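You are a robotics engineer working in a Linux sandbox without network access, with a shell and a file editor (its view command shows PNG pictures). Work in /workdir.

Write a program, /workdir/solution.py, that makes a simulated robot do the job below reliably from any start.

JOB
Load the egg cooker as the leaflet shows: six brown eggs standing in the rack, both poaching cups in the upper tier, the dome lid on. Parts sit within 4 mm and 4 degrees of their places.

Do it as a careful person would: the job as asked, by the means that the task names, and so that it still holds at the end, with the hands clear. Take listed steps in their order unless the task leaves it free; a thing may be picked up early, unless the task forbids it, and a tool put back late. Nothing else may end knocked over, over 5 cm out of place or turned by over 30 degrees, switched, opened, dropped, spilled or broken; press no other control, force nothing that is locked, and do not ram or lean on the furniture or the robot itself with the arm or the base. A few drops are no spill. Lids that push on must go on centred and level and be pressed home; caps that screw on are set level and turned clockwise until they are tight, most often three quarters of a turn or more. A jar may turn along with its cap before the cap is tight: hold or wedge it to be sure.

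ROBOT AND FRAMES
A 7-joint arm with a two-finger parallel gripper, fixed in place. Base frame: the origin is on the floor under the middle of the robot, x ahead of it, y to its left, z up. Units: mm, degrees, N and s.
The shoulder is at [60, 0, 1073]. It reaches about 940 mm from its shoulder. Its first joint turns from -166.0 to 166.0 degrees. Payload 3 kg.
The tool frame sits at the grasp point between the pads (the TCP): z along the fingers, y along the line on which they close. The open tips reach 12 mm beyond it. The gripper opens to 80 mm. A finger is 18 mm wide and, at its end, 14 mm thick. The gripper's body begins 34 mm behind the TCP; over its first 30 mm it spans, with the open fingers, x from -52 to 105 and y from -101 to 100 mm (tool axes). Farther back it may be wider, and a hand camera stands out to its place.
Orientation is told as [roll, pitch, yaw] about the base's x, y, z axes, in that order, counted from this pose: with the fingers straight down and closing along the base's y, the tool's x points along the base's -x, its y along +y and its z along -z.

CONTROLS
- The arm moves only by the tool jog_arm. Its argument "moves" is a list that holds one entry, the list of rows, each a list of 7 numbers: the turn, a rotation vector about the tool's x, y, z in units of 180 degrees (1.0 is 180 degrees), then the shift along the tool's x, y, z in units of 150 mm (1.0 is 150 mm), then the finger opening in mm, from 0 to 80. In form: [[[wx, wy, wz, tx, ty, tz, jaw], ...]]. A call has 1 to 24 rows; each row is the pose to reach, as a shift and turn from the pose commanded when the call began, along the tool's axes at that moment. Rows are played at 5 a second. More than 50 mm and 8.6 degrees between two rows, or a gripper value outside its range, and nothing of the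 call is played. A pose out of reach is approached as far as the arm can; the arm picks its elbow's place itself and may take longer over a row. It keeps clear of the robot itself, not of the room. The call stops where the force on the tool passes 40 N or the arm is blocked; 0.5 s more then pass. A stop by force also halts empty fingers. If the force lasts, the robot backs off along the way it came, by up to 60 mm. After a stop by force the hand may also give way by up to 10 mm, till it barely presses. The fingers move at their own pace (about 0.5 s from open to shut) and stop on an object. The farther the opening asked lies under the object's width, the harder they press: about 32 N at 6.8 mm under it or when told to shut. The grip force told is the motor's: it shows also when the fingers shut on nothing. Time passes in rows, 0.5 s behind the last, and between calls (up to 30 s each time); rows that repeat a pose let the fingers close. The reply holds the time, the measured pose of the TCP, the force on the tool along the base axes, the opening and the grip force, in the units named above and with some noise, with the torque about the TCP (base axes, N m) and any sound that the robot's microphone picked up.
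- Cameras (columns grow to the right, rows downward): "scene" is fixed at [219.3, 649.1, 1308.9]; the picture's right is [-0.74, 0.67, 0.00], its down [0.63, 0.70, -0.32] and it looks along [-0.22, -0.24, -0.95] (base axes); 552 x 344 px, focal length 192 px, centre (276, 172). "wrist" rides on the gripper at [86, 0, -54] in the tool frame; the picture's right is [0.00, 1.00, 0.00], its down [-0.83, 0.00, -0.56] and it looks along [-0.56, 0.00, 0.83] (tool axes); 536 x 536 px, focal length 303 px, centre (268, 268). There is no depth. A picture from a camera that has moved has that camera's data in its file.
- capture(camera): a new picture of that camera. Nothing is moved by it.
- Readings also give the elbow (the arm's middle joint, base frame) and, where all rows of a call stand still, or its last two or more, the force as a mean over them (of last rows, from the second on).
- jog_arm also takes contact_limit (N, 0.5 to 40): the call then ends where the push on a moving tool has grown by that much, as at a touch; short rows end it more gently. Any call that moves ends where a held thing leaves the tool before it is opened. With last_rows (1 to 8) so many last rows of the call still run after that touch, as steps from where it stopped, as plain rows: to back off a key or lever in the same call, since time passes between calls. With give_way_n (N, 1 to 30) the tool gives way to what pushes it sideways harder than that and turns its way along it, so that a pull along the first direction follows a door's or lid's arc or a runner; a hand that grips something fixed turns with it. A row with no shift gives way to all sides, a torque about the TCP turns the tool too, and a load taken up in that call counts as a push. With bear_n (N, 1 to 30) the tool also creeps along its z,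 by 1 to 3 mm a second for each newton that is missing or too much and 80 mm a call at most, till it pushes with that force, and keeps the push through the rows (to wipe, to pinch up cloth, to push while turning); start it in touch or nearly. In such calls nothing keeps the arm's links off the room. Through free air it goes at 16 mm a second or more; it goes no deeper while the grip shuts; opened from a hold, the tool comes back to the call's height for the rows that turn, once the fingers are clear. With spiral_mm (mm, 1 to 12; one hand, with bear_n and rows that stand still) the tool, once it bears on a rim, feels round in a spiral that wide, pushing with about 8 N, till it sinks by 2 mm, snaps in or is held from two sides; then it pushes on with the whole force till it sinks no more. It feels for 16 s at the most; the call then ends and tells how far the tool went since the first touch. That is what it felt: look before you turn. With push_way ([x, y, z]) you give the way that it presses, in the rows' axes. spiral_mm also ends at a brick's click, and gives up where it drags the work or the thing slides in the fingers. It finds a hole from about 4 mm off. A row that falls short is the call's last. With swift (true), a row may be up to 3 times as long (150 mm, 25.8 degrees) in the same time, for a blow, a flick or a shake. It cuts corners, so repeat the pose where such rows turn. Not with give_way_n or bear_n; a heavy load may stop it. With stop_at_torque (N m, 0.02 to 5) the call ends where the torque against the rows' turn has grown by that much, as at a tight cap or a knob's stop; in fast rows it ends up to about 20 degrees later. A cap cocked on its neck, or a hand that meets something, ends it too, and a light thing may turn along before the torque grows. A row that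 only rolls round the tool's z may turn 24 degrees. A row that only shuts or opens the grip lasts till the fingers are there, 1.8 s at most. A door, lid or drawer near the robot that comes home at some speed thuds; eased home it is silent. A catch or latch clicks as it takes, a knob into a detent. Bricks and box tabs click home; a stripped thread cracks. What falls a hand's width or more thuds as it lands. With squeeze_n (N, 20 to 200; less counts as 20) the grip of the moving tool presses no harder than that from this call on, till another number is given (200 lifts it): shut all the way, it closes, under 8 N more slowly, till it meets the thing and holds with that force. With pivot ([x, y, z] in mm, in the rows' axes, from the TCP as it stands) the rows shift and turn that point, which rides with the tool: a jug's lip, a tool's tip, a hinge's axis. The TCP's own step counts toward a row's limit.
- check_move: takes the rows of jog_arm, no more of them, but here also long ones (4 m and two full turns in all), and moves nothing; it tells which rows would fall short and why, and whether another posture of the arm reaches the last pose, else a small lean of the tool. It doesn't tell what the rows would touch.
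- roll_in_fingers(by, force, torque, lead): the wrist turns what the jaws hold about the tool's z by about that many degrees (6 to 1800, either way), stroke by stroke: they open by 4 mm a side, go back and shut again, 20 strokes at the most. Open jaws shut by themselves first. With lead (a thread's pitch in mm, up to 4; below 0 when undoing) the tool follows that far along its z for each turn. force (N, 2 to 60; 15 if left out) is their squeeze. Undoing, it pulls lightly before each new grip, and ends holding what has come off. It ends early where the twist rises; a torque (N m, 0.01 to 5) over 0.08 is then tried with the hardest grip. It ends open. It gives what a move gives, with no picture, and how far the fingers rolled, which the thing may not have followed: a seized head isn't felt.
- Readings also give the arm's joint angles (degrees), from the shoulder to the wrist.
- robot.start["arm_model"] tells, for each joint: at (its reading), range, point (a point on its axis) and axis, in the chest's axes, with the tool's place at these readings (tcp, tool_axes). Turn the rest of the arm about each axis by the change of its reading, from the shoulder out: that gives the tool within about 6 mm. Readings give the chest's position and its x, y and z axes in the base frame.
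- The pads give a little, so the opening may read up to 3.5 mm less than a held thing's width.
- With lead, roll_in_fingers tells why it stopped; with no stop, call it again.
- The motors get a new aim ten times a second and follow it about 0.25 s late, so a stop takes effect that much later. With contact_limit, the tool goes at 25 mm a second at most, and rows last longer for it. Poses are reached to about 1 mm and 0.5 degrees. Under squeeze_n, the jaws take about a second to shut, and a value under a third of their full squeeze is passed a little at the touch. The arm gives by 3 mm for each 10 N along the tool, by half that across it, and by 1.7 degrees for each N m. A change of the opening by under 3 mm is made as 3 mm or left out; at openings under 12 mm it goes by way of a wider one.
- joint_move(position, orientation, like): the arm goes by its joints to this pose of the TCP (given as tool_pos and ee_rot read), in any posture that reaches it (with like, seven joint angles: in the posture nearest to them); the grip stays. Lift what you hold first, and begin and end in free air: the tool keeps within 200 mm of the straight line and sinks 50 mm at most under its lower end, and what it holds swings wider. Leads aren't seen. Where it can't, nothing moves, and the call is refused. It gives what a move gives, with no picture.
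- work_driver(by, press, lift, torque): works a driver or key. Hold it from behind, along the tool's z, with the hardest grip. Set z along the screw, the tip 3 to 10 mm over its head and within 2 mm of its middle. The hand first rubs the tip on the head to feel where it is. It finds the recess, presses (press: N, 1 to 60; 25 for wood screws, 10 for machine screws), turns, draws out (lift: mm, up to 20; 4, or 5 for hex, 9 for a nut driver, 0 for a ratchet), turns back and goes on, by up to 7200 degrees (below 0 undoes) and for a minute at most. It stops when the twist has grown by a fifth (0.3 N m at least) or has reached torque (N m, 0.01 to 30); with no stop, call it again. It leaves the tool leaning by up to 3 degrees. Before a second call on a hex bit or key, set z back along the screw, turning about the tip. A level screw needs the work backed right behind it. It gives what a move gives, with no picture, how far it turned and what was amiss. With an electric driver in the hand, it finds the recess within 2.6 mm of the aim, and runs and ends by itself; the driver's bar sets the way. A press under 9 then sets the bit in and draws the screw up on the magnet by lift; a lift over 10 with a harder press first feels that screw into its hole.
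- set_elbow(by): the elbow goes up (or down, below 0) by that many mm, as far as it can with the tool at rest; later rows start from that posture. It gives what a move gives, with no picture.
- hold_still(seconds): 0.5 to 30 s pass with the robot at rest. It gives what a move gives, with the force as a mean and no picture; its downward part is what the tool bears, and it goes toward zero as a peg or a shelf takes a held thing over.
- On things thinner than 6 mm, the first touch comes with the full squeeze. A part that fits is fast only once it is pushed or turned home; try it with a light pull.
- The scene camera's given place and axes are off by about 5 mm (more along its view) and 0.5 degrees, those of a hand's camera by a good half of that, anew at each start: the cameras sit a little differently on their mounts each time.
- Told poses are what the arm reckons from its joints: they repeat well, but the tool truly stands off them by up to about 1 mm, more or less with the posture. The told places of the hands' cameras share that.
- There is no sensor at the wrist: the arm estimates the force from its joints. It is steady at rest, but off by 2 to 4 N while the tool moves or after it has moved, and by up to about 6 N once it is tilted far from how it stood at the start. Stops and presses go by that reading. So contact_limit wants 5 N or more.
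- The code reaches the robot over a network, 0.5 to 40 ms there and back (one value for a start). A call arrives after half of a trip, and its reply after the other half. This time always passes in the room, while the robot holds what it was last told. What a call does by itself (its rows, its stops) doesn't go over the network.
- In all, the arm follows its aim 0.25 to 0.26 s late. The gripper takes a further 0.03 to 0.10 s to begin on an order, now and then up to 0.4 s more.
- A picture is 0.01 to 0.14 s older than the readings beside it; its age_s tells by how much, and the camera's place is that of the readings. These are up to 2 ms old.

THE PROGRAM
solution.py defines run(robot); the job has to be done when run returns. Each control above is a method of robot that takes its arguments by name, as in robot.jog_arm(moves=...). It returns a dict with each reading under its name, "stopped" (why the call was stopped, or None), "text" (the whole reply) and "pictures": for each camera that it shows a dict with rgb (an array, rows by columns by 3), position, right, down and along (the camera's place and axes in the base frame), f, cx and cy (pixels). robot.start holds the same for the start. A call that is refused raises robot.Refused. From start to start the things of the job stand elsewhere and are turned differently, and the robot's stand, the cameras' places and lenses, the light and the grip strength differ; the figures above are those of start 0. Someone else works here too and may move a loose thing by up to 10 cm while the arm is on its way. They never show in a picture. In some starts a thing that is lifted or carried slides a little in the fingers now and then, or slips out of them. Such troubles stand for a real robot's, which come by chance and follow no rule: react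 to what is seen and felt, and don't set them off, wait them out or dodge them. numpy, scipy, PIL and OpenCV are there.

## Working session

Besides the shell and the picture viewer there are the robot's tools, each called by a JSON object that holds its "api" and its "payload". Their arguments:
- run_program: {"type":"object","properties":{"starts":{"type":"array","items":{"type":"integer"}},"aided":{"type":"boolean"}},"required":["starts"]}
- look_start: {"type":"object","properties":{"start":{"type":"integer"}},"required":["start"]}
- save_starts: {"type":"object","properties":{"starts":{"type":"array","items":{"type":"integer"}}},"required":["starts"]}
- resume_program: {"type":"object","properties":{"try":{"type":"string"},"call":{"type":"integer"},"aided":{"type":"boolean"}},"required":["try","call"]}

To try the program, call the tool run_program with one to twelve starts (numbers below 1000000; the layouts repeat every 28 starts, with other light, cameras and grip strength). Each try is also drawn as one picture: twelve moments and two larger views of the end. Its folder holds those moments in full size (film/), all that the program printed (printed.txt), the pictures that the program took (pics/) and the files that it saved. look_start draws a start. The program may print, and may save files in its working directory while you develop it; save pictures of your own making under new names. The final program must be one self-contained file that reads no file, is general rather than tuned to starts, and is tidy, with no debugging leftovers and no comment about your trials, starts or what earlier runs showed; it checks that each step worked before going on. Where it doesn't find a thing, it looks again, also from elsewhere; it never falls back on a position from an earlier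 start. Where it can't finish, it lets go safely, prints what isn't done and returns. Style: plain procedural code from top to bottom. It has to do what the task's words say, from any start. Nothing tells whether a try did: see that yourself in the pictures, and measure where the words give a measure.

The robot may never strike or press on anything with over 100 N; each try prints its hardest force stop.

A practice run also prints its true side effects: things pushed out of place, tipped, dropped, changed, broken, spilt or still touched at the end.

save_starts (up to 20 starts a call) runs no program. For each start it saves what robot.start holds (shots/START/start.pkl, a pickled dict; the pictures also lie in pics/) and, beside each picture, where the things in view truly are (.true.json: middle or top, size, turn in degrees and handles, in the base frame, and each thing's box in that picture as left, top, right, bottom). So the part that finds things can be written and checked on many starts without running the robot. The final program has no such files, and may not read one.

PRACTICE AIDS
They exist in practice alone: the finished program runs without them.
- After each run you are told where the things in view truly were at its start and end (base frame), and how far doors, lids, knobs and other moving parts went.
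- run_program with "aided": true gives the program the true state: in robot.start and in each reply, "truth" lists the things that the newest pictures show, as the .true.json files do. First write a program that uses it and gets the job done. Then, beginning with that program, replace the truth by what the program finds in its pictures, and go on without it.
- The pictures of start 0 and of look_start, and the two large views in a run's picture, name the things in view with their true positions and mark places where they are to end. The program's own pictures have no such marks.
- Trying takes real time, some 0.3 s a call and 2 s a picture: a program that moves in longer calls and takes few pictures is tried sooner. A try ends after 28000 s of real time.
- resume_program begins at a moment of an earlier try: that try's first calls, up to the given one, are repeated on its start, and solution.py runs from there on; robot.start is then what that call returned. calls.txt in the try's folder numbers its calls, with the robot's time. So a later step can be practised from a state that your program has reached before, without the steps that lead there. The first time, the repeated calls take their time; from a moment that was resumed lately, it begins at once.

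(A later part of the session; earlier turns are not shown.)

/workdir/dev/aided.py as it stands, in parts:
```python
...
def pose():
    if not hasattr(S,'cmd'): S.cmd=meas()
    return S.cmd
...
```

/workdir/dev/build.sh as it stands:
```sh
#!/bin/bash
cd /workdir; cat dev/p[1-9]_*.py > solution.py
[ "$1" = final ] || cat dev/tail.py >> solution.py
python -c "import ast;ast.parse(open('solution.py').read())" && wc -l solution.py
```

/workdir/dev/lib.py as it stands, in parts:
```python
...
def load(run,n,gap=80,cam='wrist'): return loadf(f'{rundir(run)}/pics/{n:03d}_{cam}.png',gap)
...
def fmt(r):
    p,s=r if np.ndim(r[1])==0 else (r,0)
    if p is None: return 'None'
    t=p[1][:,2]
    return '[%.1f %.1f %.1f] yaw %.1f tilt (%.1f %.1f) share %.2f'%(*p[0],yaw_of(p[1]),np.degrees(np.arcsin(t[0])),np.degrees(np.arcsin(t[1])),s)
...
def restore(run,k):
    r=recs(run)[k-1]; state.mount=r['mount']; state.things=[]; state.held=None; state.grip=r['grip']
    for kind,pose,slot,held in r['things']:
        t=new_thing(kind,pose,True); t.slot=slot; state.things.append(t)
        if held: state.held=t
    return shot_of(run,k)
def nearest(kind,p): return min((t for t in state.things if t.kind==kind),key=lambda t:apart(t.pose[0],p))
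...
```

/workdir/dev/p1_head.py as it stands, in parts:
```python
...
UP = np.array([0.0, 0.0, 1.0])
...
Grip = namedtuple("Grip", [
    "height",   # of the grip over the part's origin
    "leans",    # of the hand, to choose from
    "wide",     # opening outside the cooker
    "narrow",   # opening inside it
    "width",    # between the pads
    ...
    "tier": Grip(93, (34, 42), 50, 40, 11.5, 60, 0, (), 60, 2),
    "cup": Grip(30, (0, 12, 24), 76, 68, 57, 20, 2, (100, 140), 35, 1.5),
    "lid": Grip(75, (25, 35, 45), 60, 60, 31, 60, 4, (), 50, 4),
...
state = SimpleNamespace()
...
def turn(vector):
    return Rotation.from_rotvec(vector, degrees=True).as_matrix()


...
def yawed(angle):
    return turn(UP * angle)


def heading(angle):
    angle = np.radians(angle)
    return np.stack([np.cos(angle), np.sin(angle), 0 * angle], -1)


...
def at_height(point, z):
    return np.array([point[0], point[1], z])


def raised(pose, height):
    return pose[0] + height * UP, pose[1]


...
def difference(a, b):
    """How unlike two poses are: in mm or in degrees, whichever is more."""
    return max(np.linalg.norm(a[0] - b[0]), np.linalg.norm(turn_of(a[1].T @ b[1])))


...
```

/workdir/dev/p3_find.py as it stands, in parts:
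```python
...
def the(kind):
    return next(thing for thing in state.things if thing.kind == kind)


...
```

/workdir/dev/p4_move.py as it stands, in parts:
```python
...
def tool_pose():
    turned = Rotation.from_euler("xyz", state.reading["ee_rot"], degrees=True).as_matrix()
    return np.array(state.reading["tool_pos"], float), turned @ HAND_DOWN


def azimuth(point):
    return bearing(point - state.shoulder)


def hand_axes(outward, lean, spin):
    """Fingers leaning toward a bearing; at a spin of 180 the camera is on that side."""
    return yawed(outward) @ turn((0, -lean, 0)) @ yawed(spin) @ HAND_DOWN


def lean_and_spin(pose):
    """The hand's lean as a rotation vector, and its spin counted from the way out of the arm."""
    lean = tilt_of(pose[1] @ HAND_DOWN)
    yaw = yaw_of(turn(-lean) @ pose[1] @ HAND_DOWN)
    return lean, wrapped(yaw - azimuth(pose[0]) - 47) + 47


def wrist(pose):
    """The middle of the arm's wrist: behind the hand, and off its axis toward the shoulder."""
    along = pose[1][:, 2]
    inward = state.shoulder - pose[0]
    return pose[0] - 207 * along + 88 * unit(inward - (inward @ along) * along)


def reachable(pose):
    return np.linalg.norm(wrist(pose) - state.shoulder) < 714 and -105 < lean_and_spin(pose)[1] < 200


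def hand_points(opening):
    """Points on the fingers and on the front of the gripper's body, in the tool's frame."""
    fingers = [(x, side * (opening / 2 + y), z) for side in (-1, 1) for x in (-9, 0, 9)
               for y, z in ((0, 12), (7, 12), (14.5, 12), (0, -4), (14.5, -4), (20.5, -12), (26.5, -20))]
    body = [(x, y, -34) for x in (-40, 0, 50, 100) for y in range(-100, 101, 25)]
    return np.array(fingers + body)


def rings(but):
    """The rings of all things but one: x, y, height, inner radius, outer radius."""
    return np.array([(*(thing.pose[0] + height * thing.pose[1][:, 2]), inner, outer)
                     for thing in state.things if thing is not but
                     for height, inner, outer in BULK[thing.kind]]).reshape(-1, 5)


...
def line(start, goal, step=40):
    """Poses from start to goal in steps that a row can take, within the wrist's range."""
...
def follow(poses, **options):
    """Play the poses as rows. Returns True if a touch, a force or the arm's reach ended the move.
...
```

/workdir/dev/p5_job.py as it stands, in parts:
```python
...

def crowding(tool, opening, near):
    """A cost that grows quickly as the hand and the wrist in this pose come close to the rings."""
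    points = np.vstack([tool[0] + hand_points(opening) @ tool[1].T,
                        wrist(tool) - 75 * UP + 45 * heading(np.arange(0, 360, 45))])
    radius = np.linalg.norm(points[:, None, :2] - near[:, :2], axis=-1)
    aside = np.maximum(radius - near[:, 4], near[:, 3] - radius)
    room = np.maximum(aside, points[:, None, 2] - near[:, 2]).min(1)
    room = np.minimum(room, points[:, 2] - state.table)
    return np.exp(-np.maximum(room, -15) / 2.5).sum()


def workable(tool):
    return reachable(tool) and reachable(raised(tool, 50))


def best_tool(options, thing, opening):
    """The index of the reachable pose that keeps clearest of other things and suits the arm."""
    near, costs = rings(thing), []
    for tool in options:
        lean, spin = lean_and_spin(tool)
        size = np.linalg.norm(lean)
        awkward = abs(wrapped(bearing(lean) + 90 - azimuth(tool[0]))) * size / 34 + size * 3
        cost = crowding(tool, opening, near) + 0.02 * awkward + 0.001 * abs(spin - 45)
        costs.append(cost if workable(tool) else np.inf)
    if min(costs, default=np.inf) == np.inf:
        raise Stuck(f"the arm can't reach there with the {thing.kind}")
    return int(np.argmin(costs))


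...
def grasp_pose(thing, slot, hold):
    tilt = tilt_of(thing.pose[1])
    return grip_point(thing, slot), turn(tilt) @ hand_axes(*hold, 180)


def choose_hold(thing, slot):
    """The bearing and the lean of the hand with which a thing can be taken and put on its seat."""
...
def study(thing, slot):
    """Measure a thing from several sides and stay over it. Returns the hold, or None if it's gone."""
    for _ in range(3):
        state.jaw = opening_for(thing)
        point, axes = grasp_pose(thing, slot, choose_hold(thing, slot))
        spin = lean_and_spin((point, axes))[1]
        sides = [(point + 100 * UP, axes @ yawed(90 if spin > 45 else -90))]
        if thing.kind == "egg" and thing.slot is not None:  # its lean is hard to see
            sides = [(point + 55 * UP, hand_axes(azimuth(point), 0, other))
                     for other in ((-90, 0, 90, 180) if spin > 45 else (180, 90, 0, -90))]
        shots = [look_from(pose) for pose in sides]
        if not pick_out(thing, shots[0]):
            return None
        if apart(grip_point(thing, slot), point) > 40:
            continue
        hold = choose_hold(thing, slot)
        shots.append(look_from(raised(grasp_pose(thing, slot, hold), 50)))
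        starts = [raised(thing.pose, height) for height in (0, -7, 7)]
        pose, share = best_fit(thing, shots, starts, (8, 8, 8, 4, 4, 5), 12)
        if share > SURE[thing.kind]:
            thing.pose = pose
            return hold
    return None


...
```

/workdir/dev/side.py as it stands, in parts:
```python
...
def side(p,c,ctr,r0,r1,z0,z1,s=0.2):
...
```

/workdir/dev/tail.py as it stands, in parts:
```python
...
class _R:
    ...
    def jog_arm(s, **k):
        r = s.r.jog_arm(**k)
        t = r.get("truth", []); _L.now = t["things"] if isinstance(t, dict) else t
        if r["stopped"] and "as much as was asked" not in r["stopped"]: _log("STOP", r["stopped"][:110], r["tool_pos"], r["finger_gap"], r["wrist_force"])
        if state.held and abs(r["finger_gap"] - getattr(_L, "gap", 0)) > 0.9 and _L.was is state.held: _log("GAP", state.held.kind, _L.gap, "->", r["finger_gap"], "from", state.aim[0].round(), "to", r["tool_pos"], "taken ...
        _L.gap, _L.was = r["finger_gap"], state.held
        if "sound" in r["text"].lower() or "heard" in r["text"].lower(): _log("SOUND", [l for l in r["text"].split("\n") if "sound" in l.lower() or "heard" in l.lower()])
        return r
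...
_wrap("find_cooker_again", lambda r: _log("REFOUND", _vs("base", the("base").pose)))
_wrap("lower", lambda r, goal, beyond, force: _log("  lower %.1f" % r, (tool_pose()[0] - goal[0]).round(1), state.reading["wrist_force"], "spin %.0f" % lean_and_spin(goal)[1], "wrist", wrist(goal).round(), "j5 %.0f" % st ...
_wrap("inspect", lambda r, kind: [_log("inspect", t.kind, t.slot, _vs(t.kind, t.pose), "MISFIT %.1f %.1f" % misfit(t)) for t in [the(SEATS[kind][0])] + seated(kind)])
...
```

```bash
cd /workdir; tail -14 runs/021_start43/calls.txt | tr '\n' ';'; export OMP_NUM_THREADS=1 OPENBLAS_NUM_THREADS=1; python - <<'E'
exec(open('/workdir/dev/lib.py').read())
state.shoulder=np.array([60,0,1073.])
s=restore('021_start43',47); state.table=the('base').pose[0][2]
th=nearest('cup',(470,520)); th.pose=(np.array([471.6,517.6,745.9]),turn((-15.4,-6.7,0)))
print(fmt(th.pose), [(t.kind,t.pose[0].round()) for t in state.things if t.kind!='egg'])
h=choose_hold(th,0); g=grasp_pose(th,0,h); print(h,g[0],lean_and_spin(g),azimuth(g[0]), crowding(g,76,rings(th)))
sp=lean_and_spin(g)[1]; side=(g[0]+100*UP,g[1]@yawed(90 if sp>45 else -90)); print(lean_and_spin(side),reachable(side), side[1][:,2])
E
```

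```text
153 379.9 s jog_arm;154 381.4 s jog_arm;155 381.4 s capture;156 385.5 s jog_arm;157 385.6 s capture;158 389.7 s jog_arm;159 389.7 s capture;160 397.2 s jog_arm;161 398.7 s jog_arm;162 400.0 s jog_arm;163 401.7 s jog_arm;164 403.0 s jog_arm;165 404.6 s jog_arm;166 406.7 s jog_arm;[471.6 517.6 745.9] yaw 0.0 tilt (-6.6 15.4) share 0.00 [('base', array([361., 604., 740.])), ('rack', array([361., 604., 784.])), ('tier', array([361., 604., 792.])), ('cup', array([472., 518., 746.])), ('cup', array([584., 255., 749.])), ('lid', array([648., 531., 749.]))]
(330, 0) [468.14190745 525.54845153 774.6204407 ] (array([-15.39999989,  -6.69999995,   0.        ]), np.float64(97.83298000405608)) 52.16701999594387 4.957519234224788
(array([-15.39999989,  -6.69999995,   0.        ]), np.float64(7.832980004056111)) True [ 0.11526975 -0.26494838 -0.95734802]
```

```bash
cd /workdir; cat > solution.py <<'E'
E
cat dev/p[1-9]_*.py > solution.py; cat >> solution.py <<'E'
def run(robot):
    state.robot, state.reading, state.jaw = robot, robot.hold_still(seconds=0.5), 76
    state.aim, state.mount, state.things, state.held = tool_pose(), np.zeros(6), [], None
    state.shoulder = np.array([60, 0, 1073.]); state.table = 740
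    print(state.reading["joint angles"], state.reading["elbow"], state.aim[0], lean_and_spin(state.aim))
    p = np.array([468.1, 525.5, 874.6]); ax = turn((-15.4, -6.7, 0)) @ hand_axes(330, 0, 180) @ yawed(90)
    for pose in ((at_height(p, 1000), ax), (p, ax), (p + 50 * UP, ax @ yawed(-90))):
        r = follow(line(state.aim, pose) + [pose])
        print(r, state.reading["text"][:500].replace("\n", " | "), difference(pose, tool_pose()))
E
```

```text
(no output)
```

{"api": "resume_program", "payload": {"try": "021_start43", "call": 159}}

```text
start 43: the program ran to its end; ended at 398 s after 4 calls; force stops 1, the hardest at 40 N; side effects: none; picture: runs/022_start43/film.png
truly, at the start (base frame, mm): egg cooker base middle [361.0, 604.0, 770.0], turned -55.0 degrees; egg rack middle [257.0, 859.0, 773.0], turned -32.0 degrees; brown egg middle [58.0, 745.0, 783.0], turned -45.0 degrees; brown egg middle [103.0, 701.0, 783.0], turned -45.0 degrees; brown egg middle [147.0, 658.0, 783.0], turned -45.0 degrees; brown egg middle [102.0, 789.0, 783.0], turned -45.0 degrees; brown egg middle [146.0, 746.0, 783.0], turned -45.0 degrees; brown egg middle [190.0, 702.0, 783.0], turned -45.0 degrees; upper tier middle [494.0, 391.0, 801.0], turned -28.0 degrees; poaching cup middle [584.0, 255.0, 762.0], turned -48.0 degrees; poaching cup middle [658.0, 323.0, 762.0], turned -48.0 degrees; dome lid middle [648.0, 531.0, 789.0], turned -48.0 degrees; black cutting board middle [609.0, 421.0, 744.0], turned -48.0 degrees
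truly, at the end (base frame, mm): egg cooker base middle [361.0, 604.0, 770.0], turned -55.0 degrees; egg rack middle [361.0, 604.0, 809.0], turned -55.0 degrees; brown egg middle [58.0, 745.0, 783.0], turned -45.0 degrees; brown egg middle [103.0, 701.0, 783.0], turned -45.0 degrees; brown egg middle [147.0, 658.0, 783.0], turned -45.0 degrees; brown egg middle [102.0, 789.0, 783.0], turned -45.0 degrees; brown egg middle [146.0, 746.0, 783.0], turned -45.0 degrees; brown egg middle [190.0, 702.0, 783.0], turned -45.0 degrees; upper tier middle [361.0, 604.0, 845.0], turned -55.0 degrees; poaching cup middle [584.0, 255.0, 762.0], turned -48.0 degrees; poaching cup middle [470.0, 523.0, 759.0], turned -6.0 degrees; dome lid middle [648.0, 531.0, 789.0], turned -48.0 degrees; black cutting board middle [609.0, 421.0, 744.0], turned -48.0 degrees; egg cooker leaflet middle [662.0, 882.0, 873.0], turned -39.0 degrees; grey cutting board middle [194.0, 795.0, 744.0], turned -44.0 degrees; pink egg holder middle [124.0, 723.0, 756.0], turned -44.0 degrees
[25.7, 7.1, 32.9, 118.9, -5.0, 55.2, 3.4] [138.0, 86.9, 1377.8] [ 361.7  477.6 1018.7] (array([-0.19099157, -0.1162848 ,  0.        ]), np.float64(0.18078350705781077))
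False time_s: 392.1 | tool_pos: [468.8, 524.3, 999.8] | ee_rot: [-13.5, 9.7, 58.5] | wrist_force: [-0.5, -0.7, -0.6] | torque: [0.12, 0.14, 0.2] | finger_gap: 75.7 | grip_force: 0.1 | joint angles: [35.5, 32.1, 26.1, 85.7, -27.7, 77.0, 8.8] | elbow: [227.0, 163.0, 1300.8] | joints allow a turn about the tool's z of: [120.0, -230.0] | chest position: [0.2, 0.1, 1073.0] | chest axes: [[1.0, 0.0, 0.0], [0.0, 1.0, 0.0], [0.0, 0.0, 1.0]] 1.4035668847618596
True time_s: 393.6 | tool_pos: [468.5, 525.8, 886.8] | ee_rot: [-13.3, 9.8, 58.5] | wrist_force: [-1.0, 0.0, 2.8] | torque: [0.07, 0.24, 0.34] | finger_gap: 75.4 | grip_force: 0.2 | joint angles: [36.8, 40.1, 23.4, 89.6, -31.4, 66.2, 12.9] | elbow: [250.1, 183.0, 1266.0] | joints allow a turn about the tool's z of: [150.0, -230.0] | chest position: [0.2, -0.1, 1073.0] | chest axes: [[1.0, 0.0, 0.0], [0.0, 1.0, 0.0001], [0.0, -0.0001, 1.0]] | stops so far: 1, the hardest at 40 N | stopped in row 5: the force on the tool passed 12.210241602851202
False time_s: 397.5 | tool_pos: [467.6, 525.6, 923.6] | ee_rot: [10.1, 13.6, 151.2] | wrist_force: [-1.3, 0.4, -1.4] | torque: [-0.03, 0.08, 0.27] | finger_gap: 75.7 | grip_force: 0.0 | joint angles: [27.2, 40.5, 36.7, 88.5, -38.7, 72.8, -74.2] | elbow: [265.1, 161.0, 1270.0] | joints allow a turn about the tool's z of: [210.0, -140.0] | chest position: [0.2, 0.0, 1073.0] | chest axes: [[1.0, 0.0, 0.0], [0.0, 1.0, 0.0], [0.0, 0.0, 1.0]] | stops so far: 1, the hardest at 40 N 1.1224972160321844
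```

```bash
cd /workdir; grep -n "" runs/021_start36/log.txt | sed -n 4,5p | cut -c1-120; grep -E " (7[5-9]|8[0-9])\.[0-9] s" runs/021_start36/calls.txt | tr '\n' ';'; cat dev/p[1-9]_*.py > solution.py; cat >> solution.py <<'E'
def run(robot):
    state.robot, state.reading, state.jaw = robot, robot.hold_still(seconds=0.5), 50
    state.aim, state.mount, state.things, state.held = tool_pose(), np.zeros(6), [], None
    state.shoulder = np.array([60, 0, 1073.]); state.table = 740
    def show(t): print(t, state.reading["time_s"], state.reading["joint angles"], state.reading["elbow"], tool_pose()[0], state.reading["stopped"])
    show("start"); p = state.aim
    state.reading = robot.set_elbow(by=300); show("elbow"); print(state.reading["text"][-200:])
    follow(line(p, raised(p, -45), 5)); show("down")
    follow(line(raised(p, -45), p, 5)); show("up")
    state.reading = robot.set_elbow(by=300); show("elbow")
E
```

```text
4:  82.3 #15 study rack 0 (75, 38) [259.7 863.4 747.3] yaw 32.8 tilt(0.1 -0.0) ERR (-0.3 -0.6 -0.2) yaw -0.2 truetilt 0 
5:  89.5 #15   lower -0.1 [ 0.4 -0.1 -0.1] [-0.7, 0.4, -0.3] spin 178 wrist [214. 672. 889.] j5 -29 elbow [ 151.  310. 1
31 75.4 s jog_arm;32 76.5 s jog_arm;33 76.5 s capture;34 82.3 s jog_arm;35 82.3 s capture;36 83.4 s jog_arm;37 86.2 s jog_arm;38 86.9 s jog_arm;39 88.0 s jog_arm;40 89.5 s jog_arm;
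```

{"api": "resume_program", "payload": {"try": "021_start36", "call": 35}}

```text
start 36: the program ran to its end; ended at 90 s after 5 calls; force stops 0; side effects: none; picture: runs/023_start36/film.png
truly, at the start (base frame, mm): egg cooker base middle [357.0, 601.0, 770.0], turned -44.0 degrees; egg rack middle [260.0, 864.0, 773.0], turned -27.0 degrees; brown egg middle [72.0, 733.0, 783.0], turned -40.0 degrees; brown egg middle [120.0, 693.0, 783.0], turned -40.0 degrees; brown egg middle [168.0, 654.0, 783.0], turned -40.0 degrees; brown egg middle [112.0, 780.0, 783.0], turned -40.0 degrees; brown egg middle [159.0, 741.0, 783.0], turned -40.0 degrees; brown egg middle [207.0, 702.0, 783.0], turned -40.0 degrees; upper tier middle [475.0, 376.0, 801.0], turned -24.0 degrees; poaching cup middle [572.0, 247.0, 762.0], turned -44.0 degrees; poaching cup middle [642.0, 319.0, 762.0], turned -44.0 degrees; dome lid middle [620.0, 526.0, 789.0], turned -44.0 degrees; pink egg holder middle [140.0, 717.0, 756.0], turned -39.0 degrees; black cutting board middle [587.0, 413.0, 744.0], turned -44.0 degrees; grey cutting board middle [203.0, 794.0, 744.0], turned -39.0 degrees
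truly, at the end (base frame, mm): egg cooker base middle [357.0, 601.0, 770.0], turned -44.0 degrees; egg rack middle [260.0, 864.0, 773.0], turned -27.0 degrees; brown egg middle [168.0, 654.0, 783.0], turned -40.0 degrees; upper tier middle [475.0, 376.0, 801.0], turned -24.0 degrees; poaching cup middle [572.0, 247.0, 762.0], turned -44.0 degrees; poaching cup middle [642.0, 319.0, 762.0], turned -44.0 degrees; dome lid middle [620.0, 526.0, 789.0], turned -44.0 degrees; grey cutting board middle [203.0, 794.0, 744.0], turned -39.0 degrees; pink egg holder middle [140.0, 717.0, 756.0], turned -39.0 degrees; egg cooker leaflet middle [708.0, 818.0, 873.0], turned -35.0 degrees
start 83.4 [68.5, 73.9, 14.7, 50.5, -29.5, 19.8, -162.6] [160.1, 311.0, 1083.9] [259.8 863.  830.3] None
elbow 84.2 [68.5, 73.9, 14.7, 50.5, -29.5, 19.8, -162.6] [160.1, 311.0, 1083.9] [259.8 863.  830.3] None
5, 19.8, -162.6]
elbow: [160.1, 311.0, 1083.9]
out of reach, approached as far as the arm can: row 1
chest position: [-0.1, 0.0, 1072.9]
chest axes: [[1.0, 0.0, 0.0], [0.0, 1.0, 0.0], [0.0, 0.0, 1.0]]
down 86.7 [69.6, 82.4, 14.9, 41.6, -29.0, 20.1, -164.3] [153.1, 310.9, 1035.9] [259.7 863.  785.4] None
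up 89.2 [68.3, 74.3, 15.1, 50.1, -30.1, 20.1, -162.4] [160.0, 311.0, 1082.1] [259.8 863.3 830.1] None
elbow 90.0 [68.3, 74.3, 15.1, 50.0, -30.1, 20.1, -162.4] [160.0, 311.0, 1082.1] [259.7 863.3 830. ] None
```

```bash
cd /workdir; python - <<'E'
p='/workdir/dev/p5_job.py'; s=open(p).read()
a=s.index('def crowding('); b=s.index('def workable(')
s=s[:a]+'''def room(tool, opening, near):
    """How far each point of the hand and the wrist in this pose stays from the rings and the table."""
    points = np.vstack([tool[0] + hand_points(opening) @ tool[1].T,
                        wrist(tool) - 75 * UP + 45 * heading(np.arange(0, 360, 45))])
    radius = np.linalg.norm(points[:, None, :2] - near[:, :2], axis=-1)
    aside = np.maximum(radius - near[:, 4], near[:, 3] - radius)
    gaps = np.maximum(aside, points[:, None, 2] - near[:, 2]).min(1)
    return np.minimum(gaps, points[:, 2] - state.table)


def lifted_clear(tool):
    while room(tool, 80, rings(None)).min() < 25:
        tool = raised(tool, 10)
    return tool


'''+s[b:]
s=s.replace('''        cost = crowding(tool, opening, near) + 0.02 * awkward + 0.001 * abs(spin - 45)
''','''        crowding = np.exp(-np.maximum(room(tool, opening, near), -15) / 2.5).sum()
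        cost = crowding + 0.02 * awkward + 0.001 * abs(spin - 45)
''')
s=s.replace("sides = [(point + 100 * UP, axes @ yawed(90 if spin > 45 else -90))]","sides = [lifted_clear((point + 100 * UP, axes @ yawed(90 if spin > 45 else -90)))]")
open(p,'w').write(s)
p='/workdir/dev/p1_head.py'; s=open(p).read()
s=s.replace('"cup": Grip(30, (0, 12, 24),','"cup": Grip(30, (0, 12, 24, 36),')
open(p,'w').write(s)
p='/workdir/dev/tail.py'; s=open(p).read()
s=s.replace('''if r["stopped"] and "as much as was asked" not in r["stopped"]:''','''if r["stopped"] and "contact_limit" not in k:''')
open(p,'w').write(s)
E
dev/build.sh; echo 'DROPS=dict(cup=4); ROWS=(13,24); NO_EGGS=True' >> solution.py; cat dev/exp_drop.py >> solution.py; echo 'del COUNT["lid"]' >> /dev/null
```

```text
1179 solution.py
```

{"api": "run_program", "payload": {"starts": [43,45,46,47,48,49], "aided": true}}

```text
start 43: the program ran to its end; ended at 503 s after 246 calls; force stops 0; side effects: none; picture: runs/024_start43/film.png
truly, at the start (base frame, mm): egg cooker base middle [361.0, 604.0, 770.0], turned -55.0 degrees; egg rack middle [257.0, 859.0, 773.0], turned -32.0 degrees; brown egg middle [58.0, 745.0, 783.0], turned -45.0 degrees; brown egg middle [103.0, 701.0, 783.0], turned -45.0 degrees; brown egg middle [147.0, 658.0, 783.0], turned -45.0 degrees; brown egg middle [102.0, 789.0, 783.0], turned -45.0 degrees; brown egg middle [146.0, 746.0, 783.0], turned -45.0 degrees; brown egg middle [190.0, 702.0, 783.0], turned -45.0 degrees; upper tier middle [494.0, 391.0, 801.0], turned -28.0 degrees; poaching cup middle [584.0, 255.0, 762.0], turned -48.0 degrees; poaching cup middle [658.0, 323.0, 762.0], turned -48.0 degrees; dome lid middle [648.0, 531.0, 789.0], turned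 -48.0 degrees; black cutting board middle [609.0, 421.0, 744.0], turned -48.0 degrees
truly, at the end (base frame, mm): egg cooker base middle [361.0, 604.0, 770.0], turned -55.0 degrees; egg rack middle [361.0, 604.0, 809.0], turned -55.0 degrees; brown egg middle [58.0, 745.0, 783.0], turned -45.0 degrees; brown egg middle [103.0, 701.0, 783.0], turned -45.0 degrees; brown egg middle [147.0, 658.0, 783.0], turned -45.0 degrees; brown egg middle [102.0, 789.0, 783.0], turned -45.0 degrees; brown egg middle [146.0, 746.0, 783.0], turned -45.0 degrees; brown egg middle [190.0, 702.0, 783.0], turned -45.0 degrees; upper tier middle [361.0, 604.0, 845.0], turned -55.0 degrees; poaching cup middle [386.0, 569.0, 860.0], turned 5.0 degrees; poaching cup middle [336.0, 641.0, 876.0], turned 139.0 degrees; dome lid middle [361.0, 604.0, 903.0], turned -25.0 degrees; pink egg holder middle [124.0, 723.0, 756.0], turned -44.0 degrees; grey cutting board middle [194.0, 795.0, 744.0], turned -44.0 degrees; black cutting board middle [609.0, 421.0, 744.0], turned -48.0 degrees
The egg cooker is loaded.

start 45: the program ran to its end; ended at 508 s after 233 calls; force stops 0; side effects: none; picture: runs/024_start45/film.png
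truly, at the start (base frame, mm): egg cooker base middle [404.0, 631.0, 770.0], turned -50.0 degrees; egg rack middle [268.0, 844.0, 773.0], turned -32.0 degrees; brown egg middle [71.0, 727.0, 783.0], turned -44.0 degrees; brown egg middle [116.0, 684.0, 783.0], turned -44.0 degrees; brown egg middle [161.0, 642.0, 783.0], turned -44.0 degrees; brown egg middle [113.0, 772.0, 783.0], turned -44.0 degrees; brown egg middle [158.0, 729.0, 783.0], turned -44.0 degrees; brown egg middle [203.0, 687.0, 783.0], turned -44.0 degrees; upper tier middle [491.0, 368.0, 801.0], turned -24.0 degrees; poaching cup middle [587.0, 238.0, 762.0], turned -44.0 degrees; poaching cup middle [657.0, 309.0, 762.0], turned -44.0 degrees; dome lid middle [636.0, 516.0, 789.0], turned -44.0 degrees; black cutting board middle [604.0, 404.0, 744.0], turned -44.0 degrees
truly, at the end (base frame, mm): egg cooker base middle [404.0, 631.0, 770.0], turned -50.0 degrees; egg rack middle [404.0, 631.0, 809.0], turned -51.0 degrees; brown egg middle [71.0, 727.0, 783.0], turned -44.0 degrees; brown egg middle [116.0, 684.0, 783.0], turned -44.0 degrees; brown egg middle [161.0, 642.0, 783.0], turned -44.0 degrees; brown egg middle [114.0, 772.0, 783.0], turned -44.0 degrees; brown egg middle [158.0, 729.0, 783.0], turned -44.0 degrees; brown egg middle [203.0, 687.0, 783.0], turned -44.0 degrees; upper tier middle [404.0, 631.0, 845.0], turned -50.0 degrees; poaching cup middle [431.0, 597.0, 860.0], turned 28.0 degrees; poaching cup middle [376.0, 665.0, 860.0], turned 49.0 degrees; dome lid middle [404.0, 631.0, 903.0], turned -23.0 degrees; grey cutting board middle [206.0, 779.0, 744.0], turned -44.0 degrees; egg cooker leaflet middle [696.0, 797.0, 873.0], turned -40.0 degrees; pink egg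 holder middle [137.0, 707.0, 756.0], turned -44.0 degrees; black cutting board middle [604.0, 404.0, 744.0], turned -44.0 degrees
The egg cooker is loaded.

start 46: the program ran to its end; ended at 91 s after 33 calls; force stops 0; side effects: none; picture: runs/024_start46/film.png
truly, at the start (base frame, mm): egg cooker base middle [385.0, 599.0, 770.0], turned -44.0 degrees; egg rack middle [275.0, 848.0, 773.0], turned -33.0 degrees; brown egg middle [74.0, 738.0, 783.0], turned -46.0 degrees; brown egg middle [117.0, 694.0, 783.0], turned -46.0 degrees; brown egg middle [161.0, 649.0, 783.0], turned -46.0 degrees; brown egg middle [118.0, 781.0, 783.0], turned -46.0 degrees; brown egg middle [162.0, 737.0, 783.0], turned -46.0 degrees; brown egg middle [205.0, 693.0, 783.0], turned -46.0 degrees; upper tier middle [497.0, 389.0, 801.0], turned -30.0 degrees; poaching cup middle [580.0, 250.0, 762.0], turned -50.0 degrees; poaching cup middle [657.0, 314.0, 762.0], turned -50.0 degrees; dome lid middle [656.0, 522.0, 789.0], turned -50.0 degrees; pink egg holder middle [140.0, 715.0, 756.0], turned -45.0 degrees
truly, at the end (base frame, mm): egg cooker base middle [385.0, 599.0, 770.0], turned -44.0 degrees; egg rack middle [262.0, 875.0, 773.0], turned -34.0 degrees; brown egg middle [161.0, 649.0, 783.0], turned -46.0 degrees; brown egg middle [118.0, 781.0, 783.0], turned -46.0 degrees; brown egg middle [205.0, 693.0, 783.0], turned -46.0 degrees; upper tier middle [497.0, 389.0, 801.0], turned -30.0 degrees; poaching cup middle [580.0, 250.0, 762.0], turned -50.0 degrees; poaching cup middle [657.0, 314.0, 762.0], turned -50.0 degrees; dome lid middle [656.0, 522.0, 789.0], turned -50.0 degrees; grey cutting board middle [211.0, 785.0,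 744.0], turned -45.0 degrees; pink egg holder middle [140.0, 715.0, 756.0], turned -45.0 degrees; egg cooker leaflet middle [658.0, 869.0, 873.0], turned -46.0 degrees
Stopped: the arm can't reach there with the rack. Not done: rack, egg, tier, cup, lid.

start 47: the program ran to its end; ended at 443 s after 186 calls; force stops 1, the hardest at 40 N; side effects: none; picture: runs/024_start47/film.png
truly, at the start (base frame, mm): egg cooker base middle [362.0, 586.0, 770.0], turned -37.0 degrees; egg rack middle [276.0, 850.0, 773.0], turned -32.0 degrees; brown egg middle [78.0, 735.0, 783.0], turned -45.0 degrees; brown egg middle [123.0, 692.0, 783.0], turned -45.0 degrees; brown egg middle [167.0, 649.0, 783.0], turned -45.0 degrees; brown egg middle [121.0, 779.0, 783.0], turned -45.0 degrees; brown egg middle [166.0, 736.0, 783.0], turned -45.0 degrees; brown egg middle [210.0, 693.0, 783.0], turned -45.0 degrees; upper tier middle [499.0, 376.0, 801.0], turned -27.0 degrees; poaching cup middle [588.0, 241.0, 762.0], turned -47.0 degrees; poaching cup middle [662.0, 309.0, 762.0], turned -47.0 degrees; dome lid middle [652.0, 517.0, 789.0], turned -47.0 degrees; black cutting board middle [613.0, 407.0, 744.0], turned -47.0 degrees
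truly, at the end (base frame, mm): egg cooker base middle [363.0, 586.0, 770.0], turned -37.0 degrees; egg rack middle [363.0, 586.0, 809.0], turned -38.0 degrees; brown egg middle [78.0, 735.0, 783.0], turned -45.0 degrees; brown egg middle [123.0, 692.0, 783.0], turned -45.0 degrees; brown egg middle [167.0, 649.0, 783.0], turned -45.0 degrees; brown egg middle [121.0, 779.0, 783.0], turned -45.0 degrees; brown egg middle [166.0, 736.0, 783.0], turned -45.0 degrees; brown egg middle [210.0, 693.0, 783.0], turned -45.0 degrees; upper tier middle [362.0, 588.0, 845.0], turned -38.0 degrees; poaching cup middle [588.0, 241.0, 762.0], turned -47.0 degrees; poaching cup middle [434.0, 477.0, 760.0], turned 136.0 degrees; dome lid middle [652.0, 517.0, 789.0], turned -47.0 degrees; black cutting board middle [613.0, 407.0, 744.0], turned -47.0 degrees; pink egg holder middle [144.0, 714.0, 756.0], turned -44.0 degrees; grey cutting board middle [214.0, 785.0, 744.0], turned -44.0 degrees
Stopped: the hand can't get to where it should be. Not done: cup, lid.

start 48: the program ran to its end; ended at 672 s after 329 calls; force stops 0; side effects: none; picture: runs/024_start48/film.png
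truly, at the start (base frame, mm): egg cooker base middle [408.0, 620.0, 770.0], turned -44.0 degrees; egg rack middle [277.0, 846.0, 773.0], turned -36.0 degrees; brown egg middle [71.0, 745.0, 783.0], turned -49.0 degrees; brown egg middle [113.0, 699.0, 783.0], turned -49.0 degrees; brown egg middle [154.0, 652.0, 783.0], turned -49.0 degrees; brown egg middle [117.0, 786.0, 783.0], turned -49.0 degrees; brown egg middle [159.0, 740.0, 783.0], turned -49.0 degrees; brown egg middle [200.0, 694.0, 783.0], turned -49.0 degrees; upper tier middle [495.0, 365.0, 801.0], turned -21.0 degrees; poaching cup middle [599.0, 241.0, 762.0], turned -41.0 degrees; poaching cup middle [664.0, 316.0, 762.0], turned -41.0 degrees; dome lid middle [632.0, 521.0, 789.0], turned -41.0 degrees
truly, at the end (base frame, mm): egg cooker base middle [408.0, 620.0, 770.0], turned -44.0 degrees; egg rack middle [408.0, 620.0, 809.0], turned -44.0 degrees; brown egg middle [113.0, 699.0, 783.0], turned -49.0 degrees; brown egg middle [154.0, 652.0, 783.0], turned -49.0 degrees; brown egg middle [117.0, 786.0, 783.0], turned -49.0 degrees; brown egg middle [159.0, 740.0, 783.0], turned -49.0 degrees; brown egg middle [200.0, 694.0, 783.0], turned -49.0 degrees; upper tier middle [407.0, 621.0, 845.0], turned -45.0 degrees; poaching cup middle [599.0, 241.0, 762.0], turned -41.0 degrees; poaching cup middle [373.0, 654.0, 876.0], turned 120.0 degrees; dome lid middle [632.0, 521.0, 789.0], turned -41.0 degrees; pink egg holder middle [136.0, 719.0, 756.0], turned -48.0 degrees; grey cutting board middle [210.0, 786.0, 744.0], turned -48.0 degrees; black cutting board middle [605.0, 408.0, 744.0], turned -41.0 degrees
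Stopped: the cup could not be seated. Not done: cup, lid.

start 49: the program ran to its end; ended at 248 s after 117 calls; force stops 3, the hardest at 40 N; side effects: none; picture: runs/024_start49/film.png
truly, at the start (base frame, mm): egg cooker base middle [386.0, 599.0, 770.0], turned -47.0 degrees; egg rack middle [280.0, 852.0, 773.0], turned -34.0 degrees; brown egg middle [77.0, 745.0, 783.0], turned -47.0 degrees; brown egg middle [120.0, 700.0, 783.0], turned -47.0 degrees; brown egg middle [163.0, 655.0, 783.0], turned -47.0 degrees; brown egg middle [122.0, 787.0, 783.0], turned -47.0 degrees; brown egg middle [165.0, 743.0, 783.0], turned -47.0 degrees; brown egg middle [208.0, 698.0, 783.0], turned -47.0 degrees; upper tier middle [506.0, 363.0, 801.0], turned -27.0 degrees; poaching cup middle [596.0, 228.0, 762.0], turned -47.0 degrees; poaching cup middle [670.0, 297.0, 762.0], turned -47.0 degrees; dome lid middle [658.0, 504.0, 789.0], turned -47.0 degrees; pink egg holder middle [143.0, 721.0, 756.0], turned -46.0 degrees; grey cutting board middle [215.0, 790.0, 744.0], turned -46.0 degrees
truly, at the end (base frame, mm): egg cooker base middle [386.0, 599.0, 770.0], turned -47.0 degrees; egg rack middle [386.0, 599.0, 809.0], turned -47.0 degrees; brown egg middle [77.0, 745.0, 783.0], turned -47.0 degrees; brown egg middle [120.0, 700.0, 783.0], turned -47.0 degrees; brown egg middle [163.0, 655.0, 783.0], turned -47.0 degrees; brown egg middle [122.0, 787.0, 783.0], turned -47.0 degrees; brown egg middle [165.0, 743.0, 783.0], turned -47.0 degrees; brown egg middle [208.0, 698.0, 783.0], turned -47.0 degrees; upper tier middle [387.0, 601.0, 845.0], turned -46.0 degrees; poaching cup middle [596.0, 228.0, 762.0], turned -47.0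 degrees; poaching cup middle [464.0, 499.0, 754.0], turned 45.0 degrees; dome lid middle [658.0, 504.0, 789.0], turned -47.0 degrees; black cutting board middle [620.0, 394.0, 744.0], turned -47.0 degrees; grey cutting board middle [215.0, 790.0, 744.0], turned -46.0 degrees; pink egg holder middle [143.0, 721.0, 756.0], turned -46.0 degrees; egg cooker leaflet middle [635.0, 904.0, 873.0], turned -52.0 degrees
Stopped: the hand can't get to where it should be. Not done: cup, lid.
```

```bash
cd /workdir; export OMP_NUM_THREADS=1 OPENBLAS_NUM_THREADS=1; python - <<'E'
import glob,pickle,numpy as np,os
n=0
for d in sorted(glob.glob('/workdir/runs/0*')):
    if not os.path.exists(d+'/rec.pkl'): continue
    rec=pickle.load(open(d+'/rec.pkl','rb')); n+=1
    seen={}; held=set(); ev={}
    for r in rec:
        for t in r['things']:
            if t[3]: held.add(t[0])
        for x in r['truth']:
            k=[k for k in ('base','rack','brown','tier','cup','lid','holder','board','leaflet') if k in x['name']]
            if not k: continue
            k=k[-1]; c=np.array(x['centre'])
            if {'brown':'egg'}.get(k,k) in held: continue
            l=seen.setdefault(k,[])
            if not any(np.linalg.norm(c-y)<4 for y in l):
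                l.append(c)
                if len(l)>{'brown':6,'cup':2,'board':2}.get(k,1): ev[k]=(r['n'],[y[:2].tolist() for y in l],round(float(np.hypot(c[0]-60,c[1]))),x['centre'][2],x['tilt'])
    log=open(d+'/log.txt').read()
    for k,v in ev.items():
        if 'DROP '+k not in log: print(os.path.basename(d),k,v)
print(n)
E
grep -h -E "base\b.*size|board" /dev/null; python - <<'E'
import json,glob
f=sorted(glob.glob('/workdir/shots/*/pics/*scene.true.json'))[0]
d=json.load(open(f)); 
for t in (d['things'] if isinstance(d,dict) else d): print({k:v for k,v in t.items() if k in('name','centre','size','yaw')})
E
```

```text
016_start7 cup (83, [[616.0, 222.0], [685.0, 295.0], [611.0, 297.0]], 626, 762.0, 0)
017_start12 rack (18, [[269.0, 858.0], [246.0, 839.0]], 859, 773.0, 0)
017_start16 base (3, [[361.0, 577.0], [399.0, 615.0], [432.0, 644.0]], 744, 770.0, 0)
018_start22 lid (111, [[663.0, 514.0], [603.0, 449.0]], 705, 789.0, 0)
024_start46 rack (12, [[275.0, 848.0], [262.0, 875.0]], 898, 773.0, 0)
58
{'name': 'egg cooker base', 'centre': [404.0, 612.0, 770.0], 'size': [191.0, 191.0, 60.0], 'yaw': -44.0}
{'name': 'egg rack', 'centre': [274.0, 855.0, 773.0], 'size': [160.0, 160.0, 51.0], 'yaw': -28.0}
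{'name': 'brown egg', 'centre': [85.0, 726.0, 783.0], 'size': [42.0, 42.0, 56.0], 'yaw': -41.0}
{'name': 'brown egg', 'centre': [132.0, 686.0, 783.0], 'size': [42.0, 42.0, 56.0], 'yaw': -41.0}
{'name': 'brown egg', 'centre': [180.0, 646.0, 783.0], 'size': [42.0, 42.0, 56.0], 'yaw': -41.0}
{'name': 'brown egg', 'centre': [124.0, 773.0, 783.0], 'size': [42.0, 42.0, 56.0], 'yaw': -41.0}
{'name': 'brown egg', 'centre': [172.0, 733.0, 783.0], 'size': [42.0, 42.0, 56.0], 'yaw': -41.0}
{'name': 'brown egg', 'centre': [219.0, 694.0, 783.0], 'size': [42.0, 42.0, 56.0], 'yaw': -41.0}
{'name': 'upper tier', 'centre': [497.0, 385.0, 801.0], 'size': [176.0, 176.0, 107.0], 'yaw': -27.0}
{'name': 'poaching cup', 'centre': [588.0, 252.0, 762.0], 'size': [58.0, 58.0, 29.0], 'yaw': -47.0}
{'name': 'poaching cup', 'centre': [661.0, 320.0, 762.0], 'size': [58.0, 58.0, 29.0], 'yaw': -47.0}
{'name': 'dome lid', 'centre': [648.0, 528.0, 789.0], 'size': [176.0, 176.0, 82.0], 'yaw': -47.0}
{'name': 'pink egg holder', 'centre': [152.0, 710.0, 756.0], 'size': [188.0, 124.0, 16.0], 'yaw': -40.0}
```

```bash
cd /workdir; for s in 43 45 47 48 49; do d=runs/024_start$s; echo == $d; grep -E "DROP|HUNT|STOP|None|MISFIT" $d/log.txt | grep -v -E "rack|tier|lid" | sed -e 's/yaw [-0-9.]* tilt/tilt/; s/yaw - //' | cut -c1-200 | head -14; done
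```

```text
== runs/024_start43
 195.6 #26 DROP cup row 22 [333.7, 640.3, 974.7]
 217.8 #29 HUNT cup True [327.5 655.5 849.0] tilt(5.7 -11.8) ERR (-1.1 3.6 -15.9) truetilt 166 share 0.80 [([584.0, 255.0, 762.0], 0), ([330.0, 649.0, 879.0], 166)]
 242.7 #33 DROP cup row 22 [335.3, 640.9, 914.3]
 262.7 #36 HUNT cup True [338.0 641.8 847.4] tilt(1.2 -9.0) ERR (0.3 1.6 -14.3) truetilt 180 share 0.81 [([584.0, 255.0, 762.0], 0), ([338.0, 638.0, 876.0], 180)]
 277.1 #38 study cup 0 (285, 0) [337.5 638.6 846.3] tilt(1.4 -2.6) ERR (-0.1 -0.0 -15.3) truetilt 180 share 0.60 MISFIT 2.8 3.0
 292.6 #39 DROP cup row 15 [335.5, 640.1, 911.2]
 311.6 #42 HUNT cup True [335.2 643.5 847.4] tilt(1.6 -8.3) ERR (-0.4 1.4 -14.2) truetilt 180 share 0.79 [([584.0, 255.0, 762.0], 0), ([336.0, 640.0, 876.0], 180)]
 326.3 #44 study cup 0 (290, 0) [335.7 641.0 846.1] tilt(-0.0 -3.1) ERR (-0.3 0.2 -15.4) truetilt 180 share 0.68 MISFIT 0.8 3.1
 339.4 #46 DROP cup row 18 [336.6, 639.3, 910.5]
 359.6 #49 HUNT cup True [335.3 644.5 846.9] tilt(1.4 -7.0) ERR (-0.3 1.7 -14.7) truetilt 180 share 0.68 [([584.0, 255.0, 762.0], 0), ([336.0, 641.0, 876.0], 180)]
 375.2 #51 study cup 0 (290, 0) [335.2 641.6 845.8] tilt(1.5 -1.4) ERR (-0.4 0.3 -15.7) truetilt 180 share 0.55 MISFIT 1.0 2.1
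 426.0 #57 study cup 180 (300, 0) [386.6 568.4 846.7] tilt(-1.0 0.4) ERR (0.4 -0.5 1.2) truetilt 0 share 0.96 MISFIT 1.3 1.0
 452.6 #63 inspect cup 0 [335.9 641.2 846.4] tilt(-0.2 0.4) ERR (-0.1 0.3 -15.1) truetilt 180 MISFIT 1.4 0.4
 452.6 #63 inspect cup 180 [386.1 568.5 846.5] tilt(-0.2 -0.1) ERR (0.1 -0.5 1.0) truetilt 0 MISFIT 1.0 0.2
== runs/024_start45
 184.0 #26 DROP cup row 19 [400.1, 633.5, 974.8]
 206.7 #29 HUNT cup False [400.1 633.5 748.2] tilt(0.0 0.0) ERR (-160.9 232.5 0.7) truetilt 0 share 0.00 [([587.0, 238.0, 762.0], 0), ([561.0, 401.0, 762.0], 0)]
 273.8 #37 DROP cup row 23 [376.5, 665.2, 910.9]
 292.6 #40 HUNT cup True [375.8 667.6 842.3] tilt(2.6 -6.6) ERR (0.4 1.0 -3.3) truetilt 0 share 0.77 [([587.0, 238.0, 762.0], 0), ([376.0, 665.0, 860.0], 0)]
 304.1 #42 study cup 0 (295, 0) [376.7 665.1 845.8] tilt(0.1 -0.6) ERR (0.7 -0.0 0.3) truetilt 0 share 0.87 MISFIT 0.6 0.6
 325.1 #44 DROP cup row 16 [461.6, 525.4, 972.1]
 345.7 #47 HUNT cup True [497.7 441.1 748.3] tilt(-0.7 9.5) ERR (-0.5 -2.5 0.6) truetilt 0 share 0.87 [([498.0, 446.0, 762.0], 0), ([376.0, 665.0, 860.0], 0)]
 368.4 #49 DROP cup row 13 [464.6, 520.6, 967.4]
 388.7 #52 HUNT cup True [478.8 490.2 746.5] tilt(2.7 2.8) ERR (0.5 -1.1 -1.0) truetilt 0 share 0.82 [([479.0, 492.0, 762.0], 0), ([376.0, 665.0, 860.0], 0)]
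 432.8 #58 study cup 180 (310, 0) [431.2 597.0 846.2] tilt(-0.5 0.0) ERR (0.0 0.0 0.7) truetilt 0 share 0.96 MISFIT 0.8 0.5
 459.7 #64 inspect cup 0 [376.7 664.6 846.3] tilt(0.1 0.3) ERR (0.7 -0.3 0.8) truetilt 0 MISFIT 1.0 0.3
 459.7 #64 inspect cup 180 [430.9 596.7 846.2] tilt(0.2 0.0) ERR (-0.0 -0.3 0.7) truetilt 0 MISFIT 1.0 0.2
== runs/024_start47
 191.4 #25 DROP cup row 19 [355.7, 588.3, 974.6]
 212.5 #28 HUNT cup False [355.7 588.3 748.4] tilt(0.0 0.0) ERR (-173.3 262.3 0.9) truetilt 0 share 0.00 [([588.0, 241.0, 762.0], 0), ([529.0, 326.0, 762.0], 0)]
 276.8 #35 DROP cup row 13 [428.6, 471.0, 968.6]
 297.2 #38 HUNT cup True [477.5 401.6 745.3] tilt(-1.5 5.2) ERR (1.1 -0.1 -2.2) truetilt 0 share 0.79 [([588.0, 241.0, 762.0], 0), ([476.0, 403.0, 762.0], 0)]
 320.1 #40 DROP cup row 15 [361.4, 566.9, 973.3]
 340.4 #43 HUNT cup True [428.4 471.5 736.7] tilt(22.1 12.6) ERR (-0.1 -2.3 -10.2) truetilt 169 share 0.53 [([588.0, 241.0, 762.0], 0), ([434.0, 477.0, 760.0], 169)]
 394.4 #49 study cup 0 None [428.6 472.1 734.5] tilt(19.4 8.9) ERR (-0.6 -2.6 -12.1) truetilt 169 share 0.35 
 408.8 #52 HUNT cup True [427.3 483.2 737.2] tilt(24.4 -23.3) ERR (-0.7 0.5 -10.9) truetilt 169 share 0.55 [([588.0, 241.0, 762.0], 0), ([434.0, 477.0, 760.0], 169)]
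 436.0 #53 STOP stopped in row 3: the force on the tool passed its limit at 40 N (the readings are from after the stop); the c [439.6, 470.7, 818.0] 76.0 [-2.8, 2.4, 3.7]
== runs/024_start48
 193.4 #26 DROP cup row 22 [375.2, 650.7, 974.9]
 215.1 #29 HUNT cup True [366.7 663.2 848.5] tilt(6.8 -8.8) ERR (-2.6 2.9 -16.2) truetilt 167 share 0.71 [([599.0, 241.0, 762.0], 0), ([371.0, 658.0, 879.0], 167)]
 249.1 #34 HUNT cup True [366.8 662.9 848.6] tilt(6.2 -8.5) ERR (-2.7 2.7 -16.2) truetilt 167 share 0.73 [([599.0, 241.0, 762.0], 0), ([371.0, 658.0, 879.0], 167)]
 273.9 #37 DROP cup row 16 [375.9, 652.3, 909.6]
 291.1 #40 HUNT cup True [375.5 655.4 846.9] tilt(2.3 -8.4) ERR (-0.9 1.2 -14.7) truetilt 180 share 0.79 [([599.0, 241.0, 762.0], 0), ([377.0, 652.0, 876.0], 180)]
 313.6 #44 study cup 0 (300, 0) [376.2 652.3 846.1] tilt(0.5 -2.3) ERR (-0.6 -0.3 -15.4) truetilt 180 share 0.65 MISFIT 1.4 2.4
 336.3 #47 HUNT cup True [375.5 655.3 847.0] tilt(2.3 -8.5) ERR (-0.9 1.2 -14.7) truetilt 180 share 0.79 [([599.0, 241.0, 762.0], 0), ([377.0, 652.0, 876.0], 180)]
 348.4 #49 study cup 0 (295, 12) [375.9 653.4 845.9] tilt(1.5 -5.3) ERR (-0.7 0.1 -15.7) truetilt 180 share 0.59 MISFIT 1.9 5.5
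 371.0 #52 HUNT cup True [375.7 655.6 847.1] tilt(2.1 -8.3) ERR (-0.8 1.5 -14.6) truetilt 180 share 0.70 [([599.0, 241.0, 762.0], 0), ([377.0, 652.0, 876.0], 180)]
 382.9 #54 study cup 0 (300, 0) [375.6 652.6 846.1] tilt(1.6 -2.5) ERR (-1.0 -0.0 -15.4) truetilt 180 share 0.60 MISFIT 1.6 2.9
 395.9 #56 DROP cup row 19 [376.9, 651.6, 910.3]
 416.1 #59 HUNT cup True [375.9 656.1 846.9] tilt(2.5 -9.1) ERR (-1.4 1.8 -14.8) truetilt 180 share 0.83 [([599.0, 241.0, 762.0], 0), ([378.0, 652.0, 876.0], 180)]
 428.4 #61 study cup 0 (295, 12) [376.7 653.2 845.3] tilt(0.9 -2.9) ERR (-1.1 0.5 -16.2) truetilt 180 share 0.64 MISFIT 1.5 3.0
 445.4 #61 DROP cup row 13 [376.3, 652.0, 973.0]
== runs/024_start49
 204.1 #27 DROP cup row 19 [382.9, 603.5, 975.0]
 225.4 #30 HUNT cup True [463.6 500.5 736.9] tilt(2.9 -2.8) ERR (0.4 0.8 -2.6) truetilt 0 share 0.73 [([596.0, 228.0, 762.0], 0), ([464.0, 499.0, 754.0], 0)]
 238.0 #31 STOP stopped in row 6: the force on the tool passed its limit at 40 N (the readings are from after the stop); the c [464.8, 500.2, 823.3] 75.9 [0.6, -2.0, 3.6]
 241.1 #31 STOP stopped in row 4: the force on the tool passed its limit at 40 N (the readings are from after the stop); the c [464.8, 500.4, 823.5] 75.9 [0.0, 0.4, 2.2]
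 243.7 #31 STOP stopped in row 4: the force on the tool passed its limit at 40 N (the readings are from after the stop); the c [464.9, 500.7, 823.3] 75.9 [-0.1, -0.4, 2.4]
```

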